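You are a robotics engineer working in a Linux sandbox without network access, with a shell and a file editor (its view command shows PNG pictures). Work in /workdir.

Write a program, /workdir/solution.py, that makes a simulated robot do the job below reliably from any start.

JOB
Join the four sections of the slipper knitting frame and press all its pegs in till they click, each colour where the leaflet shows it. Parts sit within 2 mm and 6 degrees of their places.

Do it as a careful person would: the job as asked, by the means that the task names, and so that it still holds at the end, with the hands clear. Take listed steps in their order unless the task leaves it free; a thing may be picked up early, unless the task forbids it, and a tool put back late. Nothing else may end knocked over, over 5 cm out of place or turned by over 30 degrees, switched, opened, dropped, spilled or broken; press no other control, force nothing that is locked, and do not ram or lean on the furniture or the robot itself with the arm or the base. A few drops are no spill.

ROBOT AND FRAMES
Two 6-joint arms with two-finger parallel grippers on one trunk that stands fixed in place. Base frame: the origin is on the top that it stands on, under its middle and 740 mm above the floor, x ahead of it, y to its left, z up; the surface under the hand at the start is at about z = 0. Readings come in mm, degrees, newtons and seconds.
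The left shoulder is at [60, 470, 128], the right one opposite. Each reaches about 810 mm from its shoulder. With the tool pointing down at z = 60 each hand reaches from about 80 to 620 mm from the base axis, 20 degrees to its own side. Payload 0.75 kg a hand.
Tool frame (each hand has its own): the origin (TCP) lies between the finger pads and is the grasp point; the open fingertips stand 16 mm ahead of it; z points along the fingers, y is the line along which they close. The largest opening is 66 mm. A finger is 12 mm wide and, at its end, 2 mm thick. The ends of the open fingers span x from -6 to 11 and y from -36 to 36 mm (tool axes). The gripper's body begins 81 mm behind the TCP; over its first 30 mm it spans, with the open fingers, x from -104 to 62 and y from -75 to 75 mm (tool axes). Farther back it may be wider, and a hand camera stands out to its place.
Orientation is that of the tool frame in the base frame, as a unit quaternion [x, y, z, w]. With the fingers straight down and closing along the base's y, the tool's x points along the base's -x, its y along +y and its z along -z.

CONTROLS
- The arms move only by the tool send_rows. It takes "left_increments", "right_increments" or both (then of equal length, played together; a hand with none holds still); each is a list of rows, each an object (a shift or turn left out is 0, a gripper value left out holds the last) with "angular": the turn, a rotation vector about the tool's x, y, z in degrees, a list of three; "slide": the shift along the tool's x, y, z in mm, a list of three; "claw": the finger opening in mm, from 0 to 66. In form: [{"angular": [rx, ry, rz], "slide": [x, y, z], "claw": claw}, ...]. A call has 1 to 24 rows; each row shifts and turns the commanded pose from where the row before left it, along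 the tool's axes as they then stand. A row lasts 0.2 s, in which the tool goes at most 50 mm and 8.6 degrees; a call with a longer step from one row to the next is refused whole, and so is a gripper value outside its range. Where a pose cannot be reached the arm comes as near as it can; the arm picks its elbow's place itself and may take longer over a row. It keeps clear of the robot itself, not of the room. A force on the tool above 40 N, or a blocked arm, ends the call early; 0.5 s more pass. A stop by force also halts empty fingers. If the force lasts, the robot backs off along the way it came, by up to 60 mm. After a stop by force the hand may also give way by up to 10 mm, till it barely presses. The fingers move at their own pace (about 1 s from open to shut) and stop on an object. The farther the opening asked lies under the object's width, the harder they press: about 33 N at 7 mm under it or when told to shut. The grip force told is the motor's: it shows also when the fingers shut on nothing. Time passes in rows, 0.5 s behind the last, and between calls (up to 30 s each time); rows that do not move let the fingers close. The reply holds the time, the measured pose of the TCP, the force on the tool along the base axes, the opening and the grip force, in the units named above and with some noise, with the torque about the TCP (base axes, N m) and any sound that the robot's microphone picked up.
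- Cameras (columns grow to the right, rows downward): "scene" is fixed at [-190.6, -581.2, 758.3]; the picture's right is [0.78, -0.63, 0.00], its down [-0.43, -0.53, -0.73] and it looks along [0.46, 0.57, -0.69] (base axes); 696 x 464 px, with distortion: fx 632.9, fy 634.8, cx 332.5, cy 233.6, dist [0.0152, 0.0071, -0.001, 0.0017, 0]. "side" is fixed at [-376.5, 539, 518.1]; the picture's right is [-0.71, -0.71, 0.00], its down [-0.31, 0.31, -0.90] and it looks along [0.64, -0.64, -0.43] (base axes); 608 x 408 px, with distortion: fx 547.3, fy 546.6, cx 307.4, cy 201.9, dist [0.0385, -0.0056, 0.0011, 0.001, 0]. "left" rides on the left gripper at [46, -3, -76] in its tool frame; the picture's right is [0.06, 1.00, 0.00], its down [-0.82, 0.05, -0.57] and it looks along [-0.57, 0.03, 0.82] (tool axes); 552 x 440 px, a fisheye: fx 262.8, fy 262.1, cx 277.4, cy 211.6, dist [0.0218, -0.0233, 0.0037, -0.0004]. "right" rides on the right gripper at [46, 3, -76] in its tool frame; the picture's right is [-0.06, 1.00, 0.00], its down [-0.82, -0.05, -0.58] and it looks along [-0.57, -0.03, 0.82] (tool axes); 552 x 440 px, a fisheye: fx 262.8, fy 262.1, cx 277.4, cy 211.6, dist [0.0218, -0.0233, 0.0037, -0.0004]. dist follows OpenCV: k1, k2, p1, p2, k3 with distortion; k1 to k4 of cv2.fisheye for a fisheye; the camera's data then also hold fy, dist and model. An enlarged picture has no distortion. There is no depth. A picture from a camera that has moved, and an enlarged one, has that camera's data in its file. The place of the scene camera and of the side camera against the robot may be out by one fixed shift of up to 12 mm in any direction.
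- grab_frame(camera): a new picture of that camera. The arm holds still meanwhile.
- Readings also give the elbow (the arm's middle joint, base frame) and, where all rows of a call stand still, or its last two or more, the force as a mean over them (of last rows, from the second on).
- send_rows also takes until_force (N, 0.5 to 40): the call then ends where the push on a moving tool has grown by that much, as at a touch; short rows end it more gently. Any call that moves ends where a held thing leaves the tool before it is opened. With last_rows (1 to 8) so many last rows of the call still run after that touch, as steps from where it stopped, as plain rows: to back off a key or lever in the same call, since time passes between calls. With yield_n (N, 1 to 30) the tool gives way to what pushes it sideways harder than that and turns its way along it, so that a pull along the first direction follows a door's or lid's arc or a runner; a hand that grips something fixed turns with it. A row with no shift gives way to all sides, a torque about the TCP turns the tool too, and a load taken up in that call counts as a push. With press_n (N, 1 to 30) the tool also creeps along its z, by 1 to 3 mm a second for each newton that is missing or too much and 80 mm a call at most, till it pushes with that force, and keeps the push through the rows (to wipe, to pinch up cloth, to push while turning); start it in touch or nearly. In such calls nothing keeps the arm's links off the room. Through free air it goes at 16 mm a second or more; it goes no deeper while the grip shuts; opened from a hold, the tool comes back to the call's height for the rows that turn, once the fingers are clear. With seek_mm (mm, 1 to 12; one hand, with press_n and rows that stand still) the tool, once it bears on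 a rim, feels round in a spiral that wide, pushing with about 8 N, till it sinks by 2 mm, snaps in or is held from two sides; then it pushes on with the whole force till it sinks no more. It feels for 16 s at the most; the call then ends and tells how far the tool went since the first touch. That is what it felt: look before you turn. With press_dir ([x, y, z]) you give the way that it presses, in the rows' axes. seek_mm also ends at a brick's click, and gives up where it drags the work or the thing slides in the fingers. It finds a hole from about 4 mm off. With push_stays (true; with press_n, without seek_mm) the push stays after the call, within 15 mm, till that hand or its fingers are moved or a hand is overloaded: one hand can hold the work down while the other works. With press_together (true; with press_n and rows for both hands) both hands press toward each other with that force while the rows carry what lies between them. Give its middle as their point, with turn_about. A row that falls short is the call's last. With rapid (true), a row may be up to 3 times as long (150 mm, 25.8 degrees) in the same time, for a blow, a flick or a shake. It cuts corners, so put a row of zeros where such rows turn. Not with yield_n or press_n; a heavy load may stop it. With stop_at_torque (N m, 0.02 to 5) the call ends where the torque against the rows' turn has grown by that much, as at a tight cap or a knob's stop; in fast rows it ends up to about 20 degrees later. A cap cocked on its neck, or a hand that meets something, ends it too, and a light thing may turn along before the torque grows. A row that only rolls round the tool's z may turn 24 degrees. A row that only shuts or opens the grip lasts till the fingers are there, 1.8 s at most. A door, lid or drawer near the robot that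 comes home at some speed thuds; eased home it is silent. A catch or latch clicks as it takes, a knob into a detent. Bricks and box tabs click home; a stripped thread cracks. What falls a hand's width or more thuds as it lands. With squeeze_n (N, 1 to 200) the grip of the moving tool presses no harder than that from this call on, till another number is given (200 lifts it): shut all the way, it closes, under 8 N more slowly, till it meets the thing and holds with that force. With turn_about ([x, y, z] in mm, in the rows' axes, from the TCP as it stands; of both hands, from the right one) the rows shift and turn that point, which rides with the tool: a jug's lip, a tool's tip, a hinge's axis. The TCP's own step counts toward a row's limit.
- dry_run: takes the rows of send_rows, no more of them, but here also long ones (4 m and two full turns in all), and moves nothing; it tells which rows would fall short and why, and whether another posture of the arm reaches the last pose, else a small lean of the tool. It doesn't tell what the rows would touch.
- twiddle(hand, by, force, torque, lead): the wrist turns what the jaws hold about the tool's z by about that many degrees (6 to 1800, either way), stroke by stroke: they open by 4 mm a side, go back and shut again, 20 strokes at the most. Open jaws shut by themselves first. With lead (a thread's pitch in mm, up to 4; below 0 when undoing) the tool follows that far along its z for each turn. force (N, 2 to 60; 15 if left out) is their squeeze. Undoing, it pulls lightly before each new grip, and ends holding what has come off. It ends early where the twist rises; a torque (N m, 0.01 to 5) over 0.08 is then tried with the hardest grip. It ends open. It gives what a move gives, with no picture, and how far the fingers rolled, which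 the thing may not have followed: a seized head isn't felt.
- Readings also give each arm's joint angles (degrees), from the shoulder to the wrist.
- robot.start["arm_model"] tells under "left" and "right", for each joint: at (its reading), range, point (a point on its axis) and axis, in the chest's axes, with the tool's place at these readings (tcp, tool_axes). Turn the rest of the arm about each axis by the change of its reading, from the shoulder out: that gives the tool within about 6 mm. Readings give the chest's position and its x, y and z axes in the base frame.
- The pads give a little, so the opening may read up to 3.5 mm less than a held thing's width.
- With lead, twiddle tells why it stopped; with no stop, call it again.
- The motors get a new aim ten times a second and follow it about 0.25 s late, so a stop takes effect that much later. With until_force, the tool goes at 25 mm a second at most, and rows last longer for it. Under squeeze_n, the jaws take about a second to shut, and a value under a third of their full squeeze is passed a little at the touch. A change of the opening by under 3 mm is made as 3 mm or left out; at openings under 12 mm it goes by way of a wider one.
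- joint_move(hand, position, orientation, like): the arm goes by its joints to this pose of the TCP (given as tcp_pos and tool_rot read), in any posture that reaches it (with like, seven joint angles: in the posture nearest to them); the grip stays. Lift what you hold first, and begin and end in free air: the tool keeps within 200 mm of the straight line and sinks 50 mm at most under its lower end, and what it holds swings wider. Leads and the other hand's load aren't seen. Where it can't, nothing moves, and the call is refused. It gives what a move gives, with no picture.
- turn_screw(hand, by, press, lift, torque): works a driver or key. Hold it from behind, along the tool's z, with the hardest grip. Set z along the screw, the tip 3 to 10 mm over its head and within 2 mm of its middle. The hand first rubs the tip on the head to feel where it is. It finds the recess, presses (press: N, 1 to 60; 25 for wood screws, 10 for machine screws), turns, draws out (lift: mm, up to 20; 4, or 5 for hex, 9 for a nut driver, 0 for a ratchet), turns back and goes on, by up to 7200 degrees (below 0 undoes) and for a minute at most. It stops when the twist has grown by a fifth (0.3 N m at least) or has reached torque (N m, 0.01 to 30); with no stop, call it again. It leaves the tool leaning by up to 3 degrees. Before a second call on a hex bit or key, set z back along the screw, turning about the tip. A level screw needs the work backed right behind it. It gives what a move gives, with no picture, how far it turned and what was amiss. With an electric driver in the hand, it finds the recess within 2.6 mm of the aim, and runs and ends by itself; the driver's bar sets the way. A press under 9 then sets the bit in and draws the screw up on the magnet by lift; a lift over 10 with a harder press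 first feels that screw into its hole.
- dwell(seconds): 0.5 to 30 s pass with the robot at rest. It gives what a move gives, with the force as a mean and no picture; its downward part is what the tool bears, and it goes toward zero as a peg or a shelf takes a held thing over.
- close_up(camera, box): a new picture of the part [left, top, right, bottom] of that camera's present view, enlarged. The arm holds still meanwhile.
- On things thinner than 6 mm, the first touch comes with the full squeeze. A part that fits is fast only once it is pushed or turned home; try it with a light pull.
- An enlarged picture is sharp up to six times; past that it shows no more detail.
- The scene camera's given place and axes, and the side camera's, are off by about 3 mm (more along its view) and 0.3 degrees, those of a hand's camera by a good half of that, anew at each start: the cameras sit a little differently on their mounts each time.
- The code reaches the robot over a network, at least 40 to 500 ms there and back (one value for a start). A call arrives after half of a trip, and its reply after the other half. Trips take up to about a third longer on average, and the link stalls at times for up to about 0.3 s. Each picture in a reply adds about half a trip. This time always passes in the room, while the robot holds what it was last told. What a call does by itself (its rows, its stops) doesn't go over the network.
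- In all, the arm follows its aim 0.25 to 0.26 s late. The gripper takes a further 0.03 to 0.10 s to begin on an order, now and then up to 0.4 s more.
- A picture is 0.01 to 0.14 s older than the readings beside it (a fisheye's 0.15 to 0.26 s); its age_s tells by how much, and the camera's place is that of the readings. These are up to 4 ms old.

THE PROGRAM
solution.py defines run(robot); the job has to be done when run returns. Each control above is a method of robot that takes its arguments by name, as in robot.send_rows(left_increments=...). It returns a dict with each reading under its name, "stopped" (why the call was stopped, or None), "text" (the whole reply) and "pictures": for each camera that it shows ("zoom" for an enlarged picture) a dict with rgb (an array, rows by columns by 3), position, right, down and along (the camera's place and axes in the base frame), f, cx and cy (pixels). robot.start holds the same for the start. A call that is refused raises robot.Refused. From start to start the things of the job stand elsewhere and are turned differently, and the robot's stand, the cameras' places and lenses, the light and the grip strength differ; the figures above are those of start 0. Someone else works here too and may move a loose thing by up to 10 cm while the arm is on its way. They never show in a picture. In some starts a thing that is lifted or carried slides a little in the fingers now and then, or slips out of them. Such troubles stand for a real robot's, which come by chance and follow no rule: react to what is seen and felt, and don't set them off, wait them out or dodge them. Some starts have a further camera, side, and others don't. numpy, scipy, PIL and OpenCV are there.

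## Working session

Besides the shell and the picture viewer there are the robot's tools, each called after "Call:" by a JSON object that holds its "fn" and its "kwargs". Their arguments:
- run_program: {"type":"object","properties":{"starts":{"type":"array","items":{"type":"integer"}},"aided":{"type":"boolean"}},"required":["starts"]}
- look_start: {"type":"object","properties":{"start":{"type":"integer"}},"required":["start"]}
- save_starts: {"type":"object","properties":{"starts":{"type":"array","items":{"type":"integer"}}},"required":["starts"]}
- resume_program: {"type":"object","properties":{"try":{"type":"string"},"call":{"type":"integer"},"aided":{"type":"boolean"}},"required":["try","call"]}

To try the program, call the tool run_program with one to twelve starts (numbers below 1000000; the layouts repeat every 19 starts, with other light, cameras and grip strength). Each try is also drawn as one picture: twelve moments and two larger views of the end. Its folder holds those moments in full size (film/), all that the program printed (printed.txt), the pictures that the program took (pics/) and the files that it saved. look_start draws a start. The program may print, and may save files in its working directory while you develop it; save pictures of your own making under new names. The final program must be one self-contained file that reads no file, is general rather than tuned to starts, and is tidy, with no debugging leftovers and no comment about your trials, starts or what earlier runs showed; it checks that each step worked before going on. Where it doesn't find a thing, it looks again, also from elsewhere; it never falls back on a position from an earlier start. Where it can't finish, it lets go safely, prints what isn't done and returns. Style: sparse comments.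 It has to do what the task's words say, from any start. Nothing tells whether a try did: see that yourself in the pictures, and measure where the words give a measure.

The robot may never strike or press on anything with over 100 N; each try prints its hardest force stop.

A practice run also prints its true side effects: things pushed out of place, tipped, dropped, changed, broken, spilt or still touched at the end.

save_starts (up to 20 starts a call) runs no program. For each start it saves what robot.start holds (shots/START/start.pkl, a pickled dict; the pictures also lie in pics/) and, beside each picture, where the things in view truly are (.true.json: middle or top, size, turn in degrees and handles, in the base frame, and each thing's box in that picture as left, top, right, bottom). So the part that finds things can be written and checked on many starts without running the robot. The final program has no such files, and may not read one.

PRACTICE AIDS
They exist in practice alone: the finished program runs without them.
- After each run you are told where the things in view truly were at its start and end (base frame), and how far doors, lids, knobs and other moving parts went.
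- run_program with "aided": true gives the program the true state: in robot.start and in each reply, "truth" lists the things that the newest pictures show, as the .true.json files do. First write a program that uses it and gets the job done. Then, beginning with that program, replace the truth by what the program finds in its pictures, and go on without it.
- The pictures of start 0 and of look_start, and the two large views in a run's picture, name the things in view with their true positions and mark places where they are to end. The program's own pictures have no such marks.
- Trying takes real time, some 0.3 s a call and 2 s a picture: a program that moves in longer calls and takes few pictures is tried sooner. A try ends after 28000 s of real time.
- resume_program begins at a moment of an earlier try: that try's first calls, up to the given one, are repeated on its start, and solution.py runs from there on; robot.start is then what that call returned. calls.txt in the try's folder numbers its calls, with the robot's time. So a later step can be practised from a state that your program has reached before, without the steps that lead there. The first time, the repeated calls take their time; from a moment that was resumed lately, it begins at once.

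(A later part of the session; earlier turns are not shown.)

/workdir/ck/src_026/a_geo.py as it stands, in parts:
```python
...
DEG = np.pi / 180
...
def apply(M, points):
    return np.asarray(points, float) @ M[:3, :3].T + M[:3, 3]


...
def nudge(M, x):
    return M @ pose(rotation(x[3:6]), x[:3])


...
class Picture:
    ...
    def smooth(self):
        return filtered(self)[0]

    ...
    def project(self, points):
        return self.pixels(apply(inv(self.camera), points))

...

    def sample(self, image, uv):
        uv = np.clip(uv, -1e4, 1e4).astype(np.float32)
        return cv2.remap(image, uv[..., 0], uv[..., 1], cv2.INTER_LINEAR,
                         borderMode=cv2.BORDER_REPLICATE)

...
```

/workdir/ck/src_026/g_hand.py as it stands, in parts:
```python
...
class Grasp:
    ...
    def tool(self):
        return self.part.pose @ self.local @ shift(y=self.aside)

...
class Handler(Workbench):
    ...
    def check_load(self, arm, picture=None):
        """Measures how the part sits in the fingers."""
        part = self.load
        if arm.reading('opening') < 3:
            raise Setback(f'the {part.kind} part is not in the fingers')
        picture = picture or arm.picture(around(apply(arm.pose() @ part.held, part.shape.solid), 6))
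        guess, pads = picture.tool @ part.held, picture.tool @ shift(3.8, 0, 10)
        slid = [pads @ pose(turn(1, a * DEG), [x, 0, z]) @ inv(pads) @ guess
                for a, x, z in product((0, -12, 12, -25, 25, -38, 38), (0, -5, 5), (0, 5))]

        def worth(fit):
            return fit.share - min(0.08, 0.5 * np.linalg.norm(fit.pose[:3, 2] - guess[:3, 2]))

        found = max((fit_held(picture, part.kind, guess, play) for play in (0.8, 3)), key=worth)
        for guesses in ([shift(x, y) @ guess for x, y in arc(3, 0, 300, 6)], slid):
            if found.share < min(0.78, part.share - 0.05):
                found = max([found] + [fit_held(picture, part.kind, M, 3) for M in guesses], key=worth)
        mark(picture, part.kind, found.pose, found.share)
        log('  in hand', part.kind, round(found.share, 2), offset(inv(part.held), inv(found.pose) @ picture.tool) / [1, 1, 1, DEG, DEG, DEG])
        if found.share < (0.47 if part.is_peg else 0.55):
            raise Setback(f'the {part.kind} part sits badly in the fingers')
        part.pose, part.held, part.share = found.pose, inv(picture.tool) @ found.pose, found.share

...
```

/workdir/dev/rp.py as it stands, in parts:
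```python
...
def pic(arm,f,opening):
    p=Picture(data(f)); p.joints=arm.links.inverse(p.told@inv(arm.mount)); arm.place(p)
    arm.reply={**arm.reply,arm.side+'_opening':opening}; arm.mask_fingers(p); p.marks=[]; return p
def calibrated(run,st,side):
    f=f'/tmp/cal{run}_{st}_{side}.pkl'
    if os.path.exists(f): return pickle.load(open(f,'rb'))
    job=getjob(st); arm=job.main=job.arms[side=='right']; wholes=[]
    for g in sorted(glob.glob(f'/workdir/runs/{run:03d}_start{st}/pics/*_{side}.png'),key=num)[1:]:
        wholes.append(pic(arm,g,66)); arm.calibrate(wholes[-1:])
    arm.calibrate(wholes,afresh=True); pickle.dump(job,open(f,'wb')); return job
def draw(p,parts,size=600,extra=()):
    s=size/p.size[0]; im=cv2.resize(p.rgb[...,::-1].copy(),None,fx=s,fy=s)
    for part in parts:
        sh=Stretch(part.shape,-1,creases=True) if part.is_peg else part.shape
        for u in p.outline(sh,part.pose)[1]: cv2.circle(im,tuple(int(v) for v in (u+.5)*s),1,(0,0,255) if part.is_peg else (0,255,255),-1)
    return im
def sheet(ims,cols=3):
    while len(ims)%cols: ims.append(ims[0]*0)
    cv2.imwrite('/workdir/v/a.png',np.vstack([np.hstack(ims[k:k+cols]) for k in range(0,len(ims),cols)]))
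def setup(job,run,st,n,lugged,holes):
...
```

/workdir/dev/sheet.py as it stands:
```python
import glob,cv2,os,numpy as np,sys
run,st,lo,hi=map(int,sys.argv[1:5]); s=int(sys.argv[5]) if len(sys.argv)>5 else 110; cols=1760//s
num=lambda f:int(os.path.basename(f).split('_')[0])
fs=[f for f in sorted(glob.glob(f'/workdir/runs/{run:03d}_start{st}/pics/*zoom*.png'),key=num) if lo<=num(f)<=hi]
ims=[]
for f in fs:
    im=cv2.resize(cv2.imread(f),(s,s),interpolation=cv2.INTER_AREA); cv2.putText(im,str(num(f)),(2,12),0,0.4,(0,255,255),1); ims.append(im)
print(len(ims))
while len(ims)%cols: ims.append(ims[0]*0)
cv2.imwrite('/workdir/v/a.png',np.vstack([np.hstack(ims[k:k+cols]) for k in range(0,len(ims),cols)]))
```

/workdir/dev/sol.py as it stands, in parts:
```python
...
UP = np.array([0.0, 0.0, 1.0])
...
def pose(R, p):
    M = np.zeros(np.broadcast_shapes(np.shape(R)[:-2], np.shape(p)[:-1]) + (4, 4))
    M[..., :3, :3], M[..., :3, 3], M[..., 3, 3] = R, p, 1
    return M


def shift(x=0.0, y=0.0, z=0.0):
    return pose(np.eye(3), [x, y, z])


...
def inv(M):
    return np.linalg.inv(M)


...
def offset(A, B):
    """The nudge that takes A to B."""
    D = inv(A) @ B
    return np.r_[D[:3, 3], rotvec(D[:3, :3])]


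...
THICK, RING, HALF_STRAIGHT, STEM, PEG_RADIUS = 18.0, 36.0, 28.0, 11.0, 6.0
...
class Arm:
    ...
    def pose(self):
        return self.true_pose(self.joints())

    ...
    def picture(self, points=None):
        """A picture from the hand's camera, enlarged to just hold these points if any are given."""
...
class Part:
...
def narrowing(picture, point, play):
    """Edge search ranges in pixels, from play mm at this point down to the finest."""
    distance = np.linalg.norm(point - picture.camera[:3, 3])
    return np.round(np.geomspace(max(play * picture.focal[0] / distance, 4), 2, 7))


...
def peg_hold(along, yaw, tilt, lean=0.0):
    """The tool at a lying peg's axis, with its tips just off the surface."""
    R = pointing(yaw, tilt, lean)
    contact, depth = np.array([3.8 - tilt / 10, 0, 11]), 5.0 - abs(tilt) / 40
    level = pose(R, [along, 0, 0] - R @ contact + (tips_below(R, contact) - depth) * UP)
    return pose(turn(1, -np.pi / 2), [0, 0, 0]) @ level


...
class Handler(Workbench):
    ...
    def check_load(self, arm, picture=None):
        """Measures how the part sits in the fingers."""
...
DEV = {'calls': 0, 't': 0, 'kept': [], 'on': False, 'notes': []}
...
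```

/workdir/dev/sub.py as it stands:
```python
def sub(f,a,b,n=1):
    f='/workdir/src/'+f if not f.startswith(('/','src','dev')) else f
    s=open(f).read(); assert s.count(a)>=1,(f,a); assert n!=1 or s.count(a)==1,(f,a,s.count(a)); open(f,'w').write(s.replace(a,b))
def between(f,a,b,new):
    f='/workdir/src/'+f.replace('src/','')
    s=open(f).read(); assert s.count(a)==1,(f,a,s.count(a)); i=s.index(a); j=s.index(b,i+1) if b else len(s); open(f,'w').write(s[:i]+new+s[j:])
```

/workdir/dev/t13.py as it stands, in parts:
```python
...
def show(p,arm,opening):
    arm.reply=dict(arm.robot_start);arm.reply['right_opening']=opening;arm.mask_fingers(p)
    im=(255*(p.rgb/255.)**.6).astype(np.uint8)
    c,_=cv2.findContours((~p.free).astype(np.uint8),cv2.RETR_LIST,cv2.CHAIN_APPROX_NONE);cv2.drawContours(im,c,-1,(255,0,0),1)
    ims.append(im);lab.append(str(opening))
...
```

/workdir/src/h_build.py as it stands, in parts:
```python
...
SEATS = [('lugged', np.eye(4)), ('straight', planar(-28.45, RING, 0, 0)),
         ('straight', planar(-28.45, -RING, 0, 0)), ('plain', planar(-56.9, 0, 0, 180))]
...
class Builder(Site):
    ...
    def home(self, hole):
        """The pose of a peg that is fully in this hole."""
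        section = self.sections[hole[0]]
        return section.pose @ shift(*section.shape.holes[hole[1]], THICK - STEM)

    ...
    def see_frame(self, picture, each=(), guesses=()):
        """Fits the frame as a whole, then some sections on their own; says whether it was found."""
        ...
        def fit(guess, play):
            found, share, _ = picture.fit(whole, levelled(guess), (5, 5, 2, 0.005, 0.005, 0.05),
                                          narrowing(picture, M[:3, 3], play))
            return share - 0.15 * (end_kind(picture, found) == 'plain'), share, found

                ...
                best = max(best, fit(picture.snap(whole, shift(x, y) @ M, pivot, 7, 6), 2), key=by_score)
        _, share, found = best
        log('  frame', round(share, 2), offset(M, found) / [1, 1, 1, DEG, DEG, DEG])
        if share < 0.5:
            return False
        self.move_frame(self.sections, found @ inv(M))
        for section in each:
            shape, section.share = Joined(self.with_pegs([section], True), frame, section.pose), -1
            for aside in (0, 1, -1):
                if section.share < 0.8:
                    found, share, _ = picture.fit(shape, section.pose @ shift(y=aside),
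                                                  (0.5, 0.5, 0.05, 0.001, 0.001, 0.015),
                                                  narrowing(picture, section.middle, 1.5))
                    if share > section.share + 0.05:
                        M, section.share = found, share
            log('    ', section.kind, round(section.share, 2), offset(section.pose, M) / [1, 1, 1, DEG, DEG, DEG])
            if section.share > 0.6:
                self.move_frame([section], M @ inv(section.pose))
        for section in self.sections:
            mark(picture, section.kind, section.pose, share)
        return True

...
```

View /workdir/v/a.png

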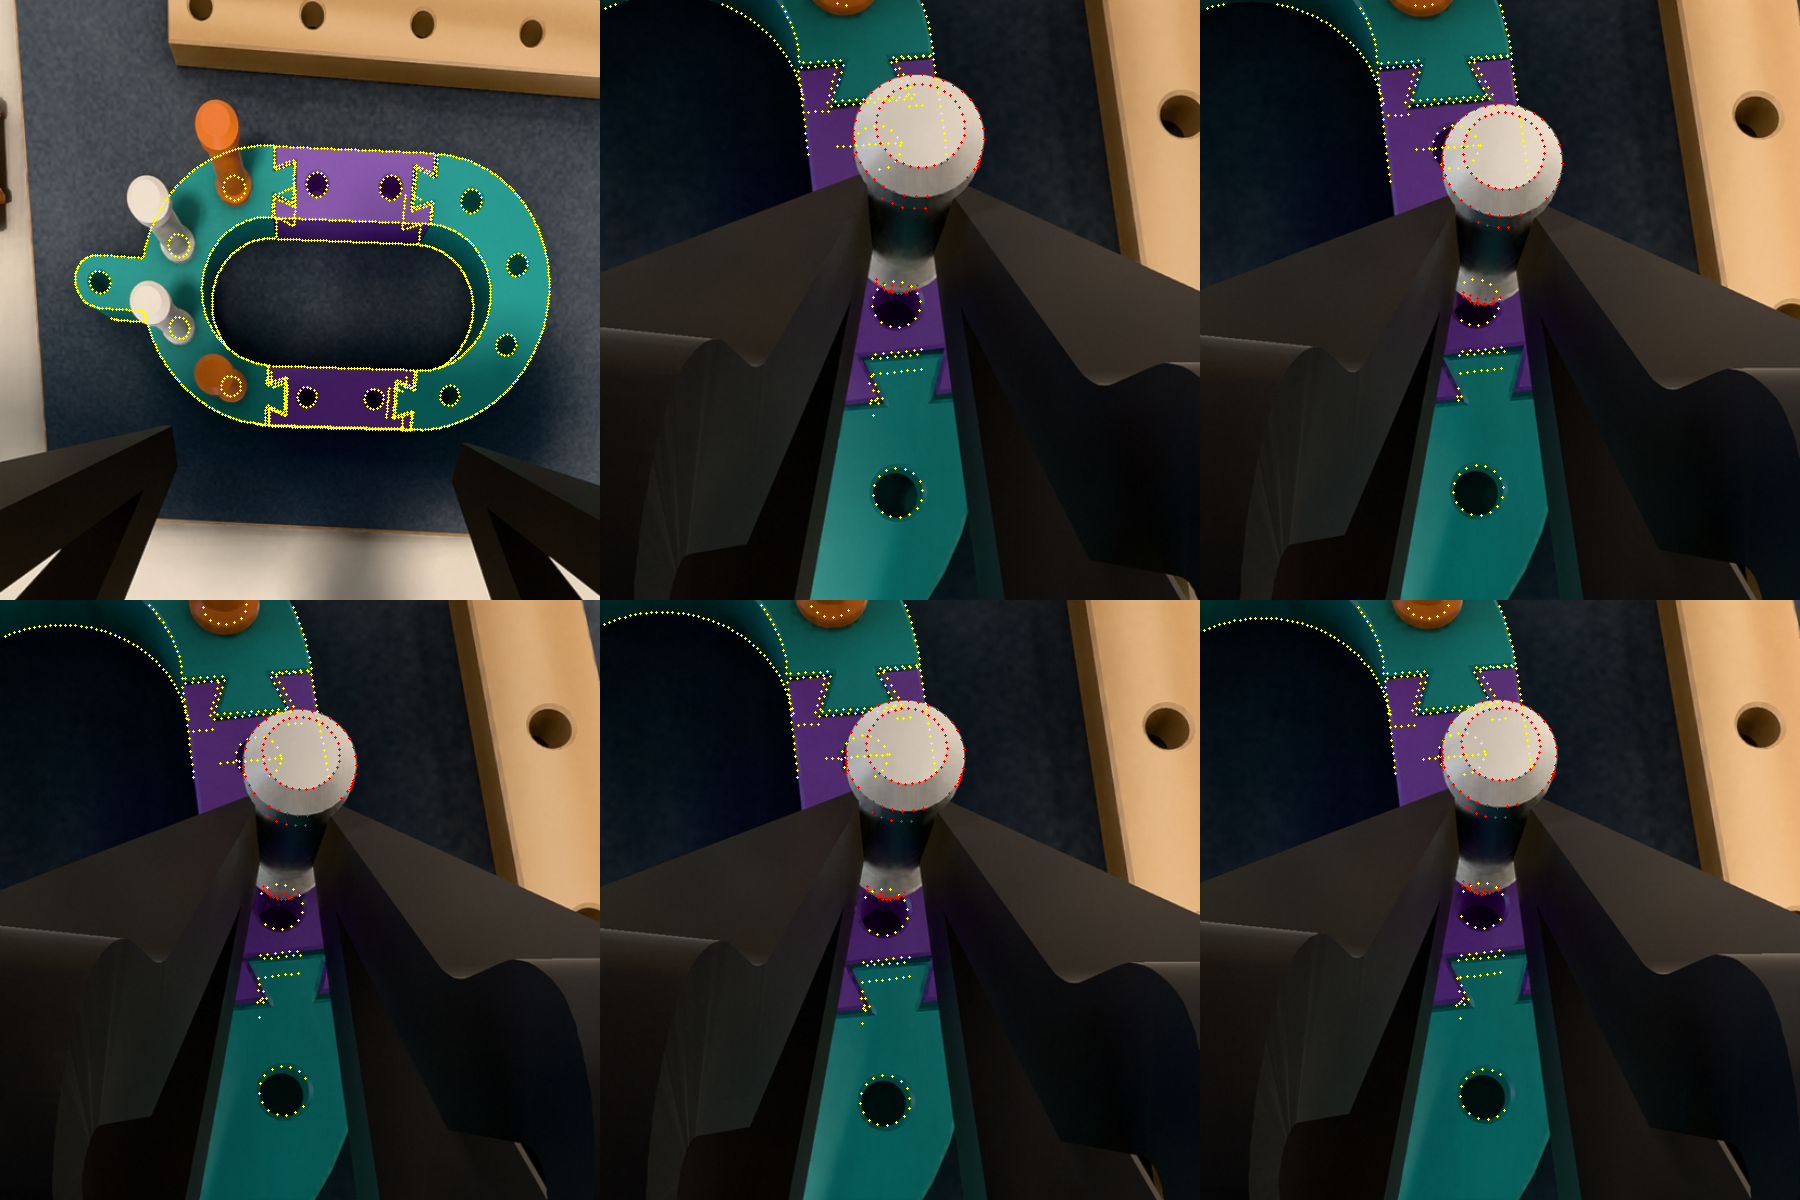

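```bash
cd /workdir && cat > /tmp/p.py <<'E'
from sub import *
between('h_build.py','            for aside in (0, 1, -1):','                    if share > section.share + 0.05','''            seat = self.sections[0].pose @ SEATS[self.sections.index(section)][1]
            for guess, unless in [(section.pose, 1), (seat, 0.93), (section.pose @ shift(y=1), 0.8),
                                  (section.pose @ shift(y=-1), 0.8)]:
                if section.share < unless:
                    found, share, _ = picture.fit(shape, guess, (0.5, 0.5, 0.05, 0.001, 0.001, 0.015),
                                                  narrowing(picture, section.middle, 1.5))
''')
E
cat > dev/v7.py <<'E'
from rp import *
import io
job=calibrated(27,70,'left'); arm=job.main; DEV['out']=io.StringIO()
for n in (352,613,615,618,546,548):
  for dx in (3.5,-3.5,2,-2):
    job.load=None; setup(job,27,70,615,(251,266,95),[(0,0),(0,1),(0,2),(0,3)] if n>400 else []) if n>400 else setup(job,27,70,615,(251,266,95),[(0,0),(0,1),(0,2),(0,3)])
    if n<400: job.pegs={}
    s=job.sections[2]; good=offset(job.sections[0].pose@SEATS[2][1],s.pose)/S; s.pose=s.pose@shift(x=dx)
    held=540<n<600; p=pic(arm,f'/workdir/runs/027_start70/pics/{n:03d}_zoom.png',8.8 if held else 66)
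    if held:
        part=job.load=Part('white',np.eye(4)); part.held=inv(peg_hold(26.8,180,-45)); job.check_load(arm,p)
    ok=job.see_frame(p,[s] if held else job.sections); print(n,dx,ok,round(s.share,2),(offset(job.sections[0].pose@SEATS[2][1],s.pose)/S-good)[[0,1,5]])
E
cd dev; python v7.py | grep -v True$ ; cd ..; PYTHONPATH=dev python /tmp/p.py; ./build.sh; cd dev; echo AFTER; python v7.py | grep -v True$
cat > v8.py <<'E'
from rp import *
import io
DEV['out']=io.StringIO(); job=calibrated(27,75,'left'); DEV['out']=None; arm=job.main
p=setup(job,27,75,674,(231,251,89),[(0,0),(0,1),(0,2),(0,3),(2,0),(2,1)]); ims=[draw(p,job.sections)]
hole=(1,1)
for ns in [(648,652,654,661),(706,708,711,716,719,721)]:
  part=job.load=Part('white',np.eye(4)); part.held=inv(peg_hold(26.8,180,-45))
  for n in ns:
    p=pic(arm,f'/workdir/runs/027_start75/pics/{n:03d}_zoom.png',8.8); print('PIC',n)
    job.check_load(arm,p)
    if n>ns[0]:
        job.see_frame(p,[job.sections[hole[0]]]); print('   tip-hole',part.pose[:3,3]-job.home(hole)[:3,3]-STEM*UP, part.pose[:3,2])
    if n in(648,652,654,661,716): ims.append(draw(p,job.sections+[part]))
sheet(ims)
E
python v8.py; grep -n "^6[12][0-9] " ../runs/027_start75/calls.txt | head -20
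```

```text
352 3.5 True 0.72 [ 3.57  0.03 -0.16]
352 -3.5 True 0.67 [-3.68 -0.17 -0.15]
352 2 True 0.71 [ 2.06 -0.   -0.14]
352 -2 True 0.94 [-0.88 -0.09 -0.16]
613 3.5 True 0.71 [ 4.06 -0.04  0.07]
613 -3.5 True 0.65 [-3.4  -0.28  0.07]
613 2 True 0.7 [ 1.98 -0.1   0.04]
613 -2 True 0.83 [-1.02 -0.2   0.09]
615 3.5 True 0.65 [ 3.28  0.07 -0.01]
615 -3.5 True 0.63 [-3.36 -0.14  0.03]
615 2 True 0.95 [ 0.22 -0.01  0.01]
615 -2 True 0.81 [-1.08 -0.06 -0.01]
618 3.5 True 0.68 [ 3.56 -0.11 -0.15]
618 -3.5 True 0.71 [-4.18 -0.3  -0.17]
618 2 True 0.71 [ 2.01 -0.16 -0.12]
618 -2 True 0.86 [-0.93 -0.23 -0.09]
546 3.5 True 0.76 [ 3.15 -0.03  0.23]
546 -3.5 True 0.46 [-3.5  -0.11  0.  ]
546 2 True 0.63 [ 1.94 -0.12  0.32]
546 -2 True 0.55 [-2.   -0.06  0.  ]
548 3.5 True 0.71 [ 3.44 -0.05  0.29]
548 -3.5 True 0.47 [-3.5  -0.11  0.  ]
548 2 True 0.63 [ 2.01 -0.15  0.25]
548 -2 True 0.66 [-2.   -0.29  0.33]
AFTER
352 3.5 True 0.95 [-0.33 -0.06 -0.23]
352 -3.5 True 0.95 [-0.59 -0.09 -0.28]
352 2 True 0.94 [-0.29 -0.05 -0.26]
352 -2 True 0.94 [-0.88 -0.09 -0.16]
613 3.5 True 0.9 [ 0.03 -0.16  0.02]
613 -3.5 True 0.94 [ 0.07 -0.16  0.  ]
613 2 True 0.93 [ 0.04 -0.15  0.02]
613 -2 True 0.95 [ 0.01 -0.16  0.02]
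615 3.5 True 0.95 [ 0.15 -0.02 -0.01]
615 -3.5 True 0.93 [ 0.02 -0.05 -0.  ]
615 2 True 0.95 [ 0.22 -0.01  0.01]
615 -2 True 0.94 [-0.   -0.02  0.  ]
618 3.5 True 0.88 [ 0.06 -0.2  -0.16]
618 -3.5 True 0.9 [-0.59 -0.19 -0.17]
618 2 True 0.88 [ 0.08 -0.2  -0.17]
618 -2 True 0.86 [-0.93 -0.23 -0.09]
546 3.5 True 0.76 [ 3.15 -0.03  0.23]
546 -3.5 True 0.6 [ 0.    0.54 -1.67]
546 2 True 0.86 [-0.27 -0.07 -0.06]
546 -2 True 0.86 [-0.15 -0.09  0.04]
548 3.5 True 0.71 [ 3.44 -0.05  0.29]
548 -3.5 True 0.56 [-3.5  -0.11  0.  ]
548 2 True 0.77 [-0.32 -0.04 -0.37]
548 -2 True 0.66 [-2.   -0.29  0.33]
[0 0]   frame 0.76 [-1.36  2.57  0.47  0.28  0.09  1.68]
[0 0]      lugged 0.79 [-0.1  -0.05  0.01 -0.   -0.01 -0.32]
[0 0]      straight 0.89 [ 0.15 -0.02  0.   -0.    0.    0.27]
[0 0]      straight 0.69 [0.1  0.16 0.   0.   0.   0.24]
[0 0]      plain 0.85 [-0.04  0.06  0.01  0.01  0.    0.61]
True
[0 0]   frame 0.79 [ 0.02  0.11  0.37 -0.1  -0.16  0.06]
[0 0]      lugged 0.79 [-0.1   0.    0.01 -0.   -0.01 -0.1 ]
[0 0]      straight 0.89 [ 0.04 -0.04  0.    0.    0.    0.02]
[0 0]      straight 0.68 [-0.    0.    0.    0.   -0.   -0.02]
[0 0]      plain 0.87 [-0.05  0.02  0.01  0.   -0.   -0.  ]
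True
PIC 648
[0 0]   in hand white 0.75 [ 0.71 -0.44  0.13  0.06  0.45  0.2 ]
PIC 652
[0 0]   in hand white 0.54 [-0.41  0.08  0.92  0.01 -0.29  0.01]
[0 0]   frame 0.82 [-1.61 -0.02 -0.42 -0.06 -0.18  0.12]
[0 0]      straight 0.89 [-0.11  0.01 -0.   -0.   -0.   -0.06]
   tip-hole [ 3.18  5.28 10.95] [-0.01 -0.02  1.  ]
PIC 654
[0 0]   in hand white 0.81 [ 0.15 -0.04 -0.4  -0.02  0.2  -0.02]
[0 0]   frame 0.79 [ 0.35 -0.21 -0.18  0.06  0.22  0.  ]
[0 0]      straight 0.96 [-0.41  0.04  0.   -0.   -0.   -0.26]
   tip-hole [-2.87 -4.01 14.45] [0.35 0.14 0.93]
PIC 661
[0 0]   in hand white 0.7 [-0.11  0.03  0.29 -0.05 -0.03  0.02]
[0 0]   frame 0.78 [ 0.2  -0.13 -0.1  -0.32  0.02 -0.05]
[0 0]      straight 0.98 [ 0.2   0.03  0.   -0.    0.   -0.08]
   tip-hole [-3.42 -0.4   1.37] [0.35 0.11 0.93]
PIC 706
[0 0]   in hand white 0.7 [-0.72 -0.35  0.14  0.43  0.28 -0.25]
PIC 708
[0 0]   in hand white 0.56 [-0.3   0.12  0.82 -0.12 -0.08 -0.12]
[0 0]   frame 0.78 [ 0.41 -0.12  0.39  0.14 -0.21 -0.18]
[0 0]      straight 0.92 [-0.27  0.13 -0.   -0.   -0.    0.44]
   tip-hole [-2.99 -1.03 17.91] [-0.01  0.    1.  ]
PIC 711
[0 0]   in hand white 0.57 [-0.12  0.01  0.33  0.04 -0.1   0.04]
[0 0]   frame 0.83 [-0.75  0.37 -0.34  0.03  0.18  0.1 ]
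[0 0]      straight 0.96 [-0.16  0.02 -0.   -0.   -0.   -0.08]
   tip-hole [ 0.78 -0.92  4.87] [ 0. -0.  1.]
PIC 716
[0 0]   in hand white 0.55 [ 0.06 -0.03 -0.38  0.08  0.    0.08]
[0 0]   frame 0.74 [ 0.56 -0.6  -0.42  0.05  0.16  0.17]
[0 0]      straight 0.96 [ 0.77 -0.16  0.   -0.   -0.02 -0.1 ]
   tip-hole [-0.13  0.33 -2.04] [-0.   -0.02  1.  ]
PIC 719
[0 0]   in hand white 0.53 [-0.02 -0.01  0.14  0.07  0.2   0.07]
[0 0]   frame 0.76 [ 0.02 -0.03 -0.12 -0.06  0.05 -0.06]
[0 0]      straight 0.98 [ 0.13 -0.01 -0.   -0.   -0.    0.05]
   tip-hole [-0.33  0.08 -3.51] [ 0.   -0.02  1.  ]
PIC 721
[0 0]   in hand white 0.54 [-0.    0.   -0.01  0.02 -0.03  0.02]
[0 0]   frame 0.76 [ 0.13  0.17  0.45 -0.01  0.03  0.02]
[0 0]      straight 0.97 [ 0.03  0.   -0.   -0.   -0.   -0.01]
   tip-hole [-0.25  0.11 -4.74] [ 0.   -0.02  1.  ]
610:610 1025.0 s close_up
611:611 1027.6 s send_rows
612:612 1028.6 s send_rows
613:613 1030.3 s send_rows
614:614 1032.3 s send_rows
615:615 1032.4 s close_up
616:616 1038.7 s send_rows
617:617 1041.2 s send_rows
618:618 1041.3 s close_up
619:619 1047.4 s send_rows
620:620 1051.6 s send_rows
621:621 1051.6 s close_up
622:622 1055.8 s send_rows
623:623 1055.9 s close_up
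624:624 1060.1 s send_rows
625:625 1060.2 s close_up
626:626 1068.4 s send_rows
627:627 1068.5 s close_up
628:628 1070.1 s send_rows
629:629 1071.5 s send_rows
```

View /workdir/v/a.png

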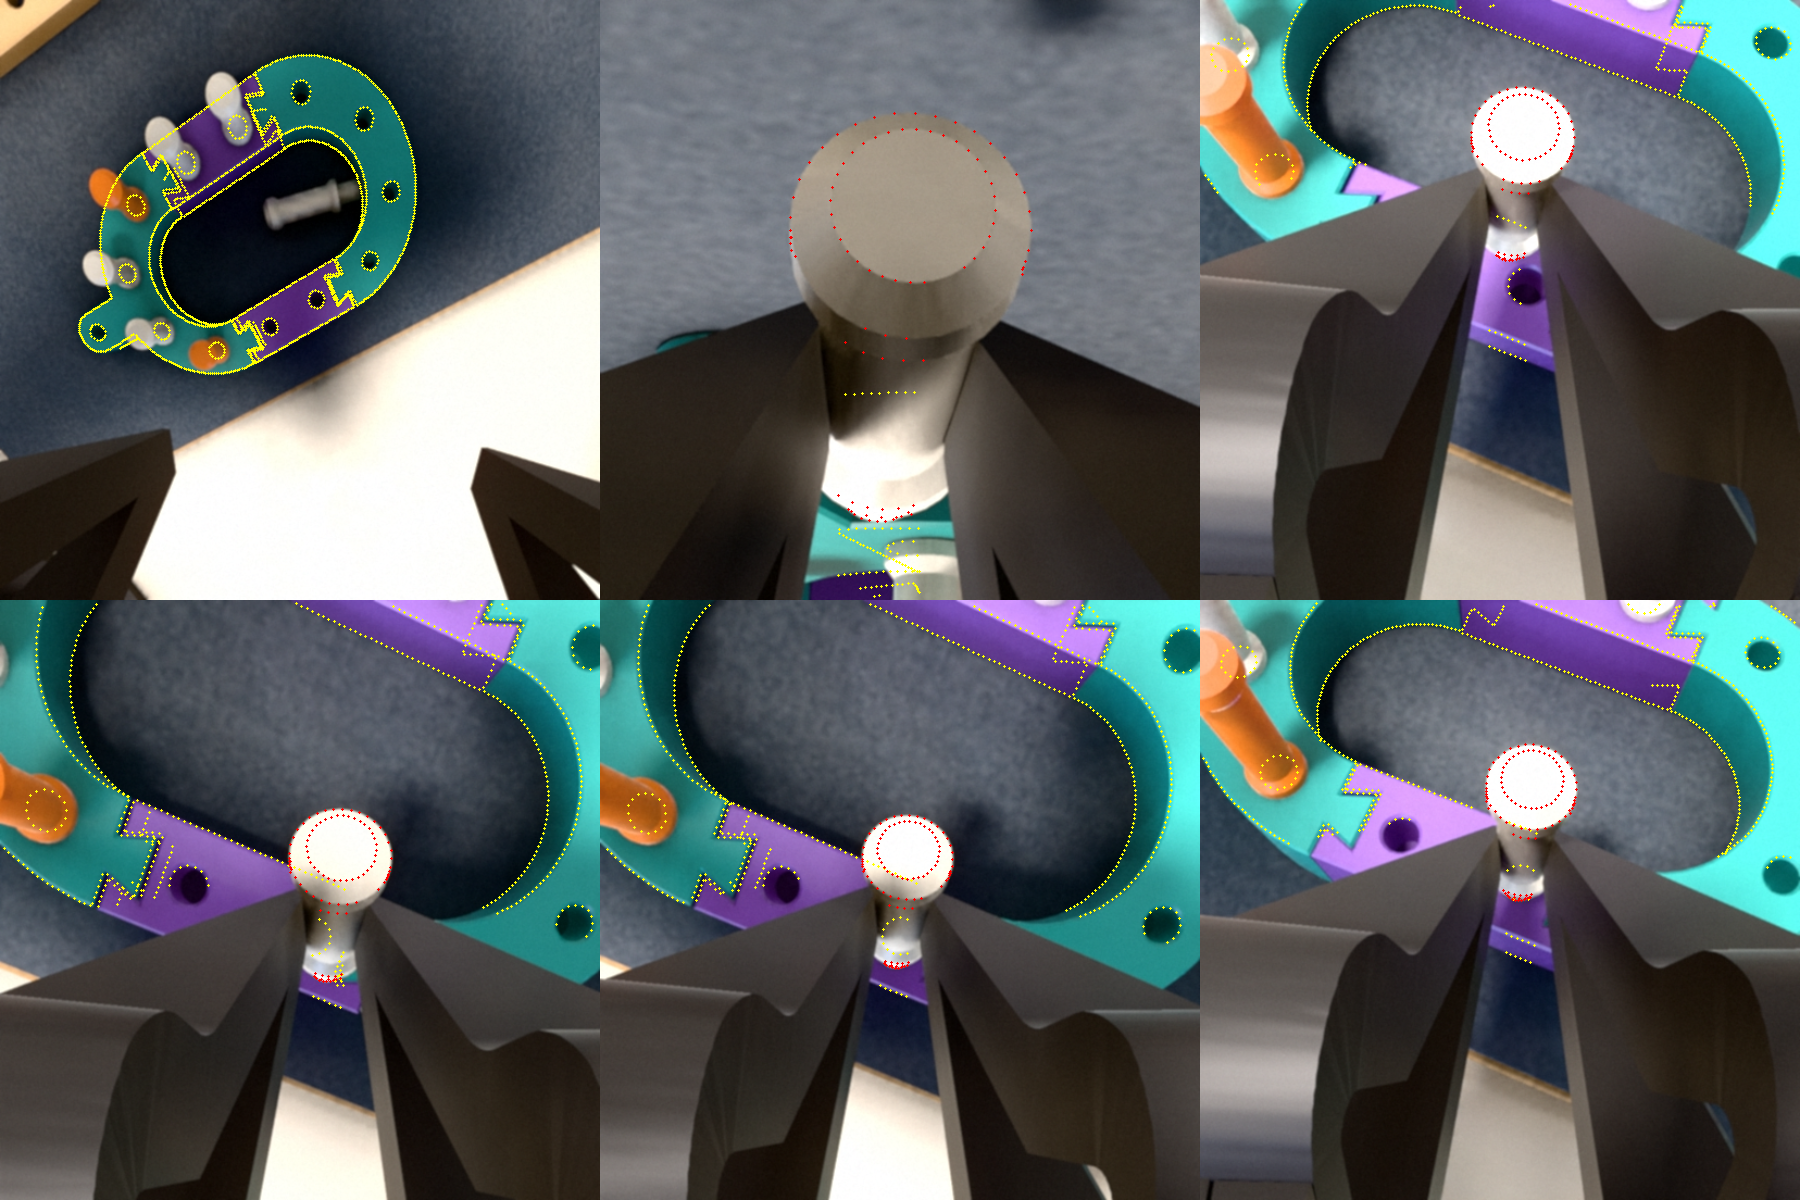

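```bash
cd /workdir/dev && cat > v9.py <<'E'
from rp import *
import io
DEV['out']=io.StringIO(); job=calibrated(27,75,'left'); arm=job.main
rng=np.random.default_rng(0)
for n0,ns in [(648,(652,)),(706,(708,711,716)),(550,(553,555)),(767,(770,773)),(927,(929,931))]:
  part=job.load=Part('white',np.eye(4)); part.held=inv(peg_hold(26.8,180,-45))
  job.check_load(arm,pic(arm,f'/workdir/runs/027_start75/pics/{n0:03d}_zoom.png',8.8)); H=part.held; s0=part.share
  for n in ns:
    p=pic(arm,f'/workdir/runs/027_start75/pics/{n:03d}_zoom.png',8.8)
    head=p.project(apply(p.tool@H,np.array([[0,0,45.]]))); out=[]
    for k in range(8):
        part.held=nudge(H,rng.normal(size=6)*[.1,.1,.2,.005,.005,.005]); part.share=0.85
        try: job.check_load(arm,p); out.append(f'{part.share:.2f}/{np.linalg.norm(part.held[:3,2]-H[:3,2])/DEG:.0f}')
        except Setback: out.append('bad')
    print(n,round(s0,2),p.sample(p.smooth,head[None])[0,0],*out)
E
python v9.py; cd ..; cat > /tmp/p.py <<'E'
from sub import *
sub('a_geo.py','''    def sample(self, image, uv):''','''    def without_glare(self):
        """The same picture without the insides of overexposed patches, where no edge can show."""
        picture = copy(self)
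        burnt = cv2.erode(np.uint8(self.smooth.mean(2) > 246), np.ones((7, 7)))
        picture.cover = np.where(burnt, np.inf, self.cover)
        return picture

    def sample(self, image, uv):''')
sub('g_hand.py','''        guess, pads = picture.tool @ part.held''','''        picture = picture.without_glare()
        guess, pads = picture.tool @ part.held''')
E
PYTHONPATH=dev python /tmp/p.py; ./build.sh; cd dev; echo AFTER; python v9.py
```

```text
652 0.75 [254.89 254.89 254.81] 0.54/0 0.54/0 0.54/0 0.64/16 0.54/0 0.54/0 0.54/0 0.54/0
708 0.7 [254.28 253.68 253.67] 0.56/0 0.56/0 0.56/0 0.56/0 0.55/0 0.56/0 0.55/0 0.56/0
711 0.7 [253.87 254.46 254.37] 0.66/24 0.57/0 0.57/0 0.57/0 0.57/0 0.57/0 0.57/0 0.57/0
716 0.7 [254.26 254.14 253.93] 0.66/16 0.71/16 0.68/16 0.71/16 0.67/16 0.69/16 0.66/16 0.71/16
553 0.73 [254.45 254.51 254.64] 0.73/1 0.70/1 0.72/1 0.70/1 0.72/1 0.72/1 0.70/1 0.72/1
555 0.73 [253.87 253.24 253.83] 0.68/0 0.68/0 0.68/0 0.68/0 0.68/0 0.68/0 0.68/0 0.68/0
770 0.7 [254.01 254.4  254.3 ] 0.64/0 0.64/0 0.64/0 0.64/0 0.64/0 0.64/0 0.64/0 0.64/0
773 0.7 [254.74 254.6  254.69] 0.59/0 0.59/0 0.59/0 0.59/0 0.59/0 0.59/0 0.59/0 0.59/0
929 0.81 [254.99 254.91 254.99] 0.64/0 0.64/0 0.64/0 0.64/0 0.64/0 0.64/0 0.64/0 0.64/0
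931 0.81 [254.14 254.56 254.05] 0.57/0 0.57/0 0.56/0 0.57/0 0.57/0 0.56/0 0.57/0 0.57/0
AFTER
652 0.77 [254.9  254.9  254.81] 0.85/0 0.85/0 0.85/0 0.85/0 0.85/0 0.85/0 0.85/0 0.84/0
708 0.83 [254.28 253.68 253.67] 0.84/0 0.84/0 0.82/0 0.82/0 0.82/0 0.84/0 0.82/0 0.82/0
711 0.83 [253.87 254.46 254.37] 0.82/0 0.82/0 0.82/0 0.83/0 0.82/0 0.82/0 0.82/0 0.82/0
716 0.83 [254.26 254.14 253.93] 0.80/0 0.80/0 0.78/0 0.80/0 0.79/0 0.78/0 0.79/0 0.80/0
553 0.92 [254.45 254.51 254.64] 0.90/1 0.87/1 0.86/1 0.90/1 0.89/1 0.90/1 0.86/1 0.90/1
555 0.92 [253.87 253.24 253.83] 0.87/0 0.87/0 0.85/0 0.87/0 0.87/0 0.86/0 0.87/0 0.87/0
770 0.79 [254.03 254.42 254.32] 0.85/0 0.85/0 0.85/0 0.85/0 0.85/0 0.85/0 0.85/0 0.85/0
773 0.79 [254.74 254.6  254.69] 0.86/0 0.86/0 0.86/0 0.86/0 0.86/0 0.86/0 0.86/0 0.86/0
929 0.85 [254.99 254.91 254.99] 0.82/0 0.82/0 0.82/0 0.83/0 0.83/0 0.83/0 0.83/0 0.83/0
931 0.85 [254.14 254.56 254.06] 0.81/0 0.82/0 0.78/0 0.78/0 0.80/0 0.78/0 0.82/0 0.79/0
```

```bash
cd /workdir && python dev/sheet.py 26 74 118 330 146; cp v/a.png /tmp/1.png; python dev/sheet.py 26 60 118 260 146; cp v/a.png /tmp/2.png;  python dev/sheet.py 26 65 830 1000 146; cp v/a.png /tmp/3.png; python -c "
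import cv2,numpy as np
cv2.imwrite('v/a.png',np.vstack([np.vstack([cv2.imread(f'/tmp/{k}.png'),np.full((8,1752,3),255,np.uint8)]) for k in (1,2,3)]))"
```

```text
44
28
23
```

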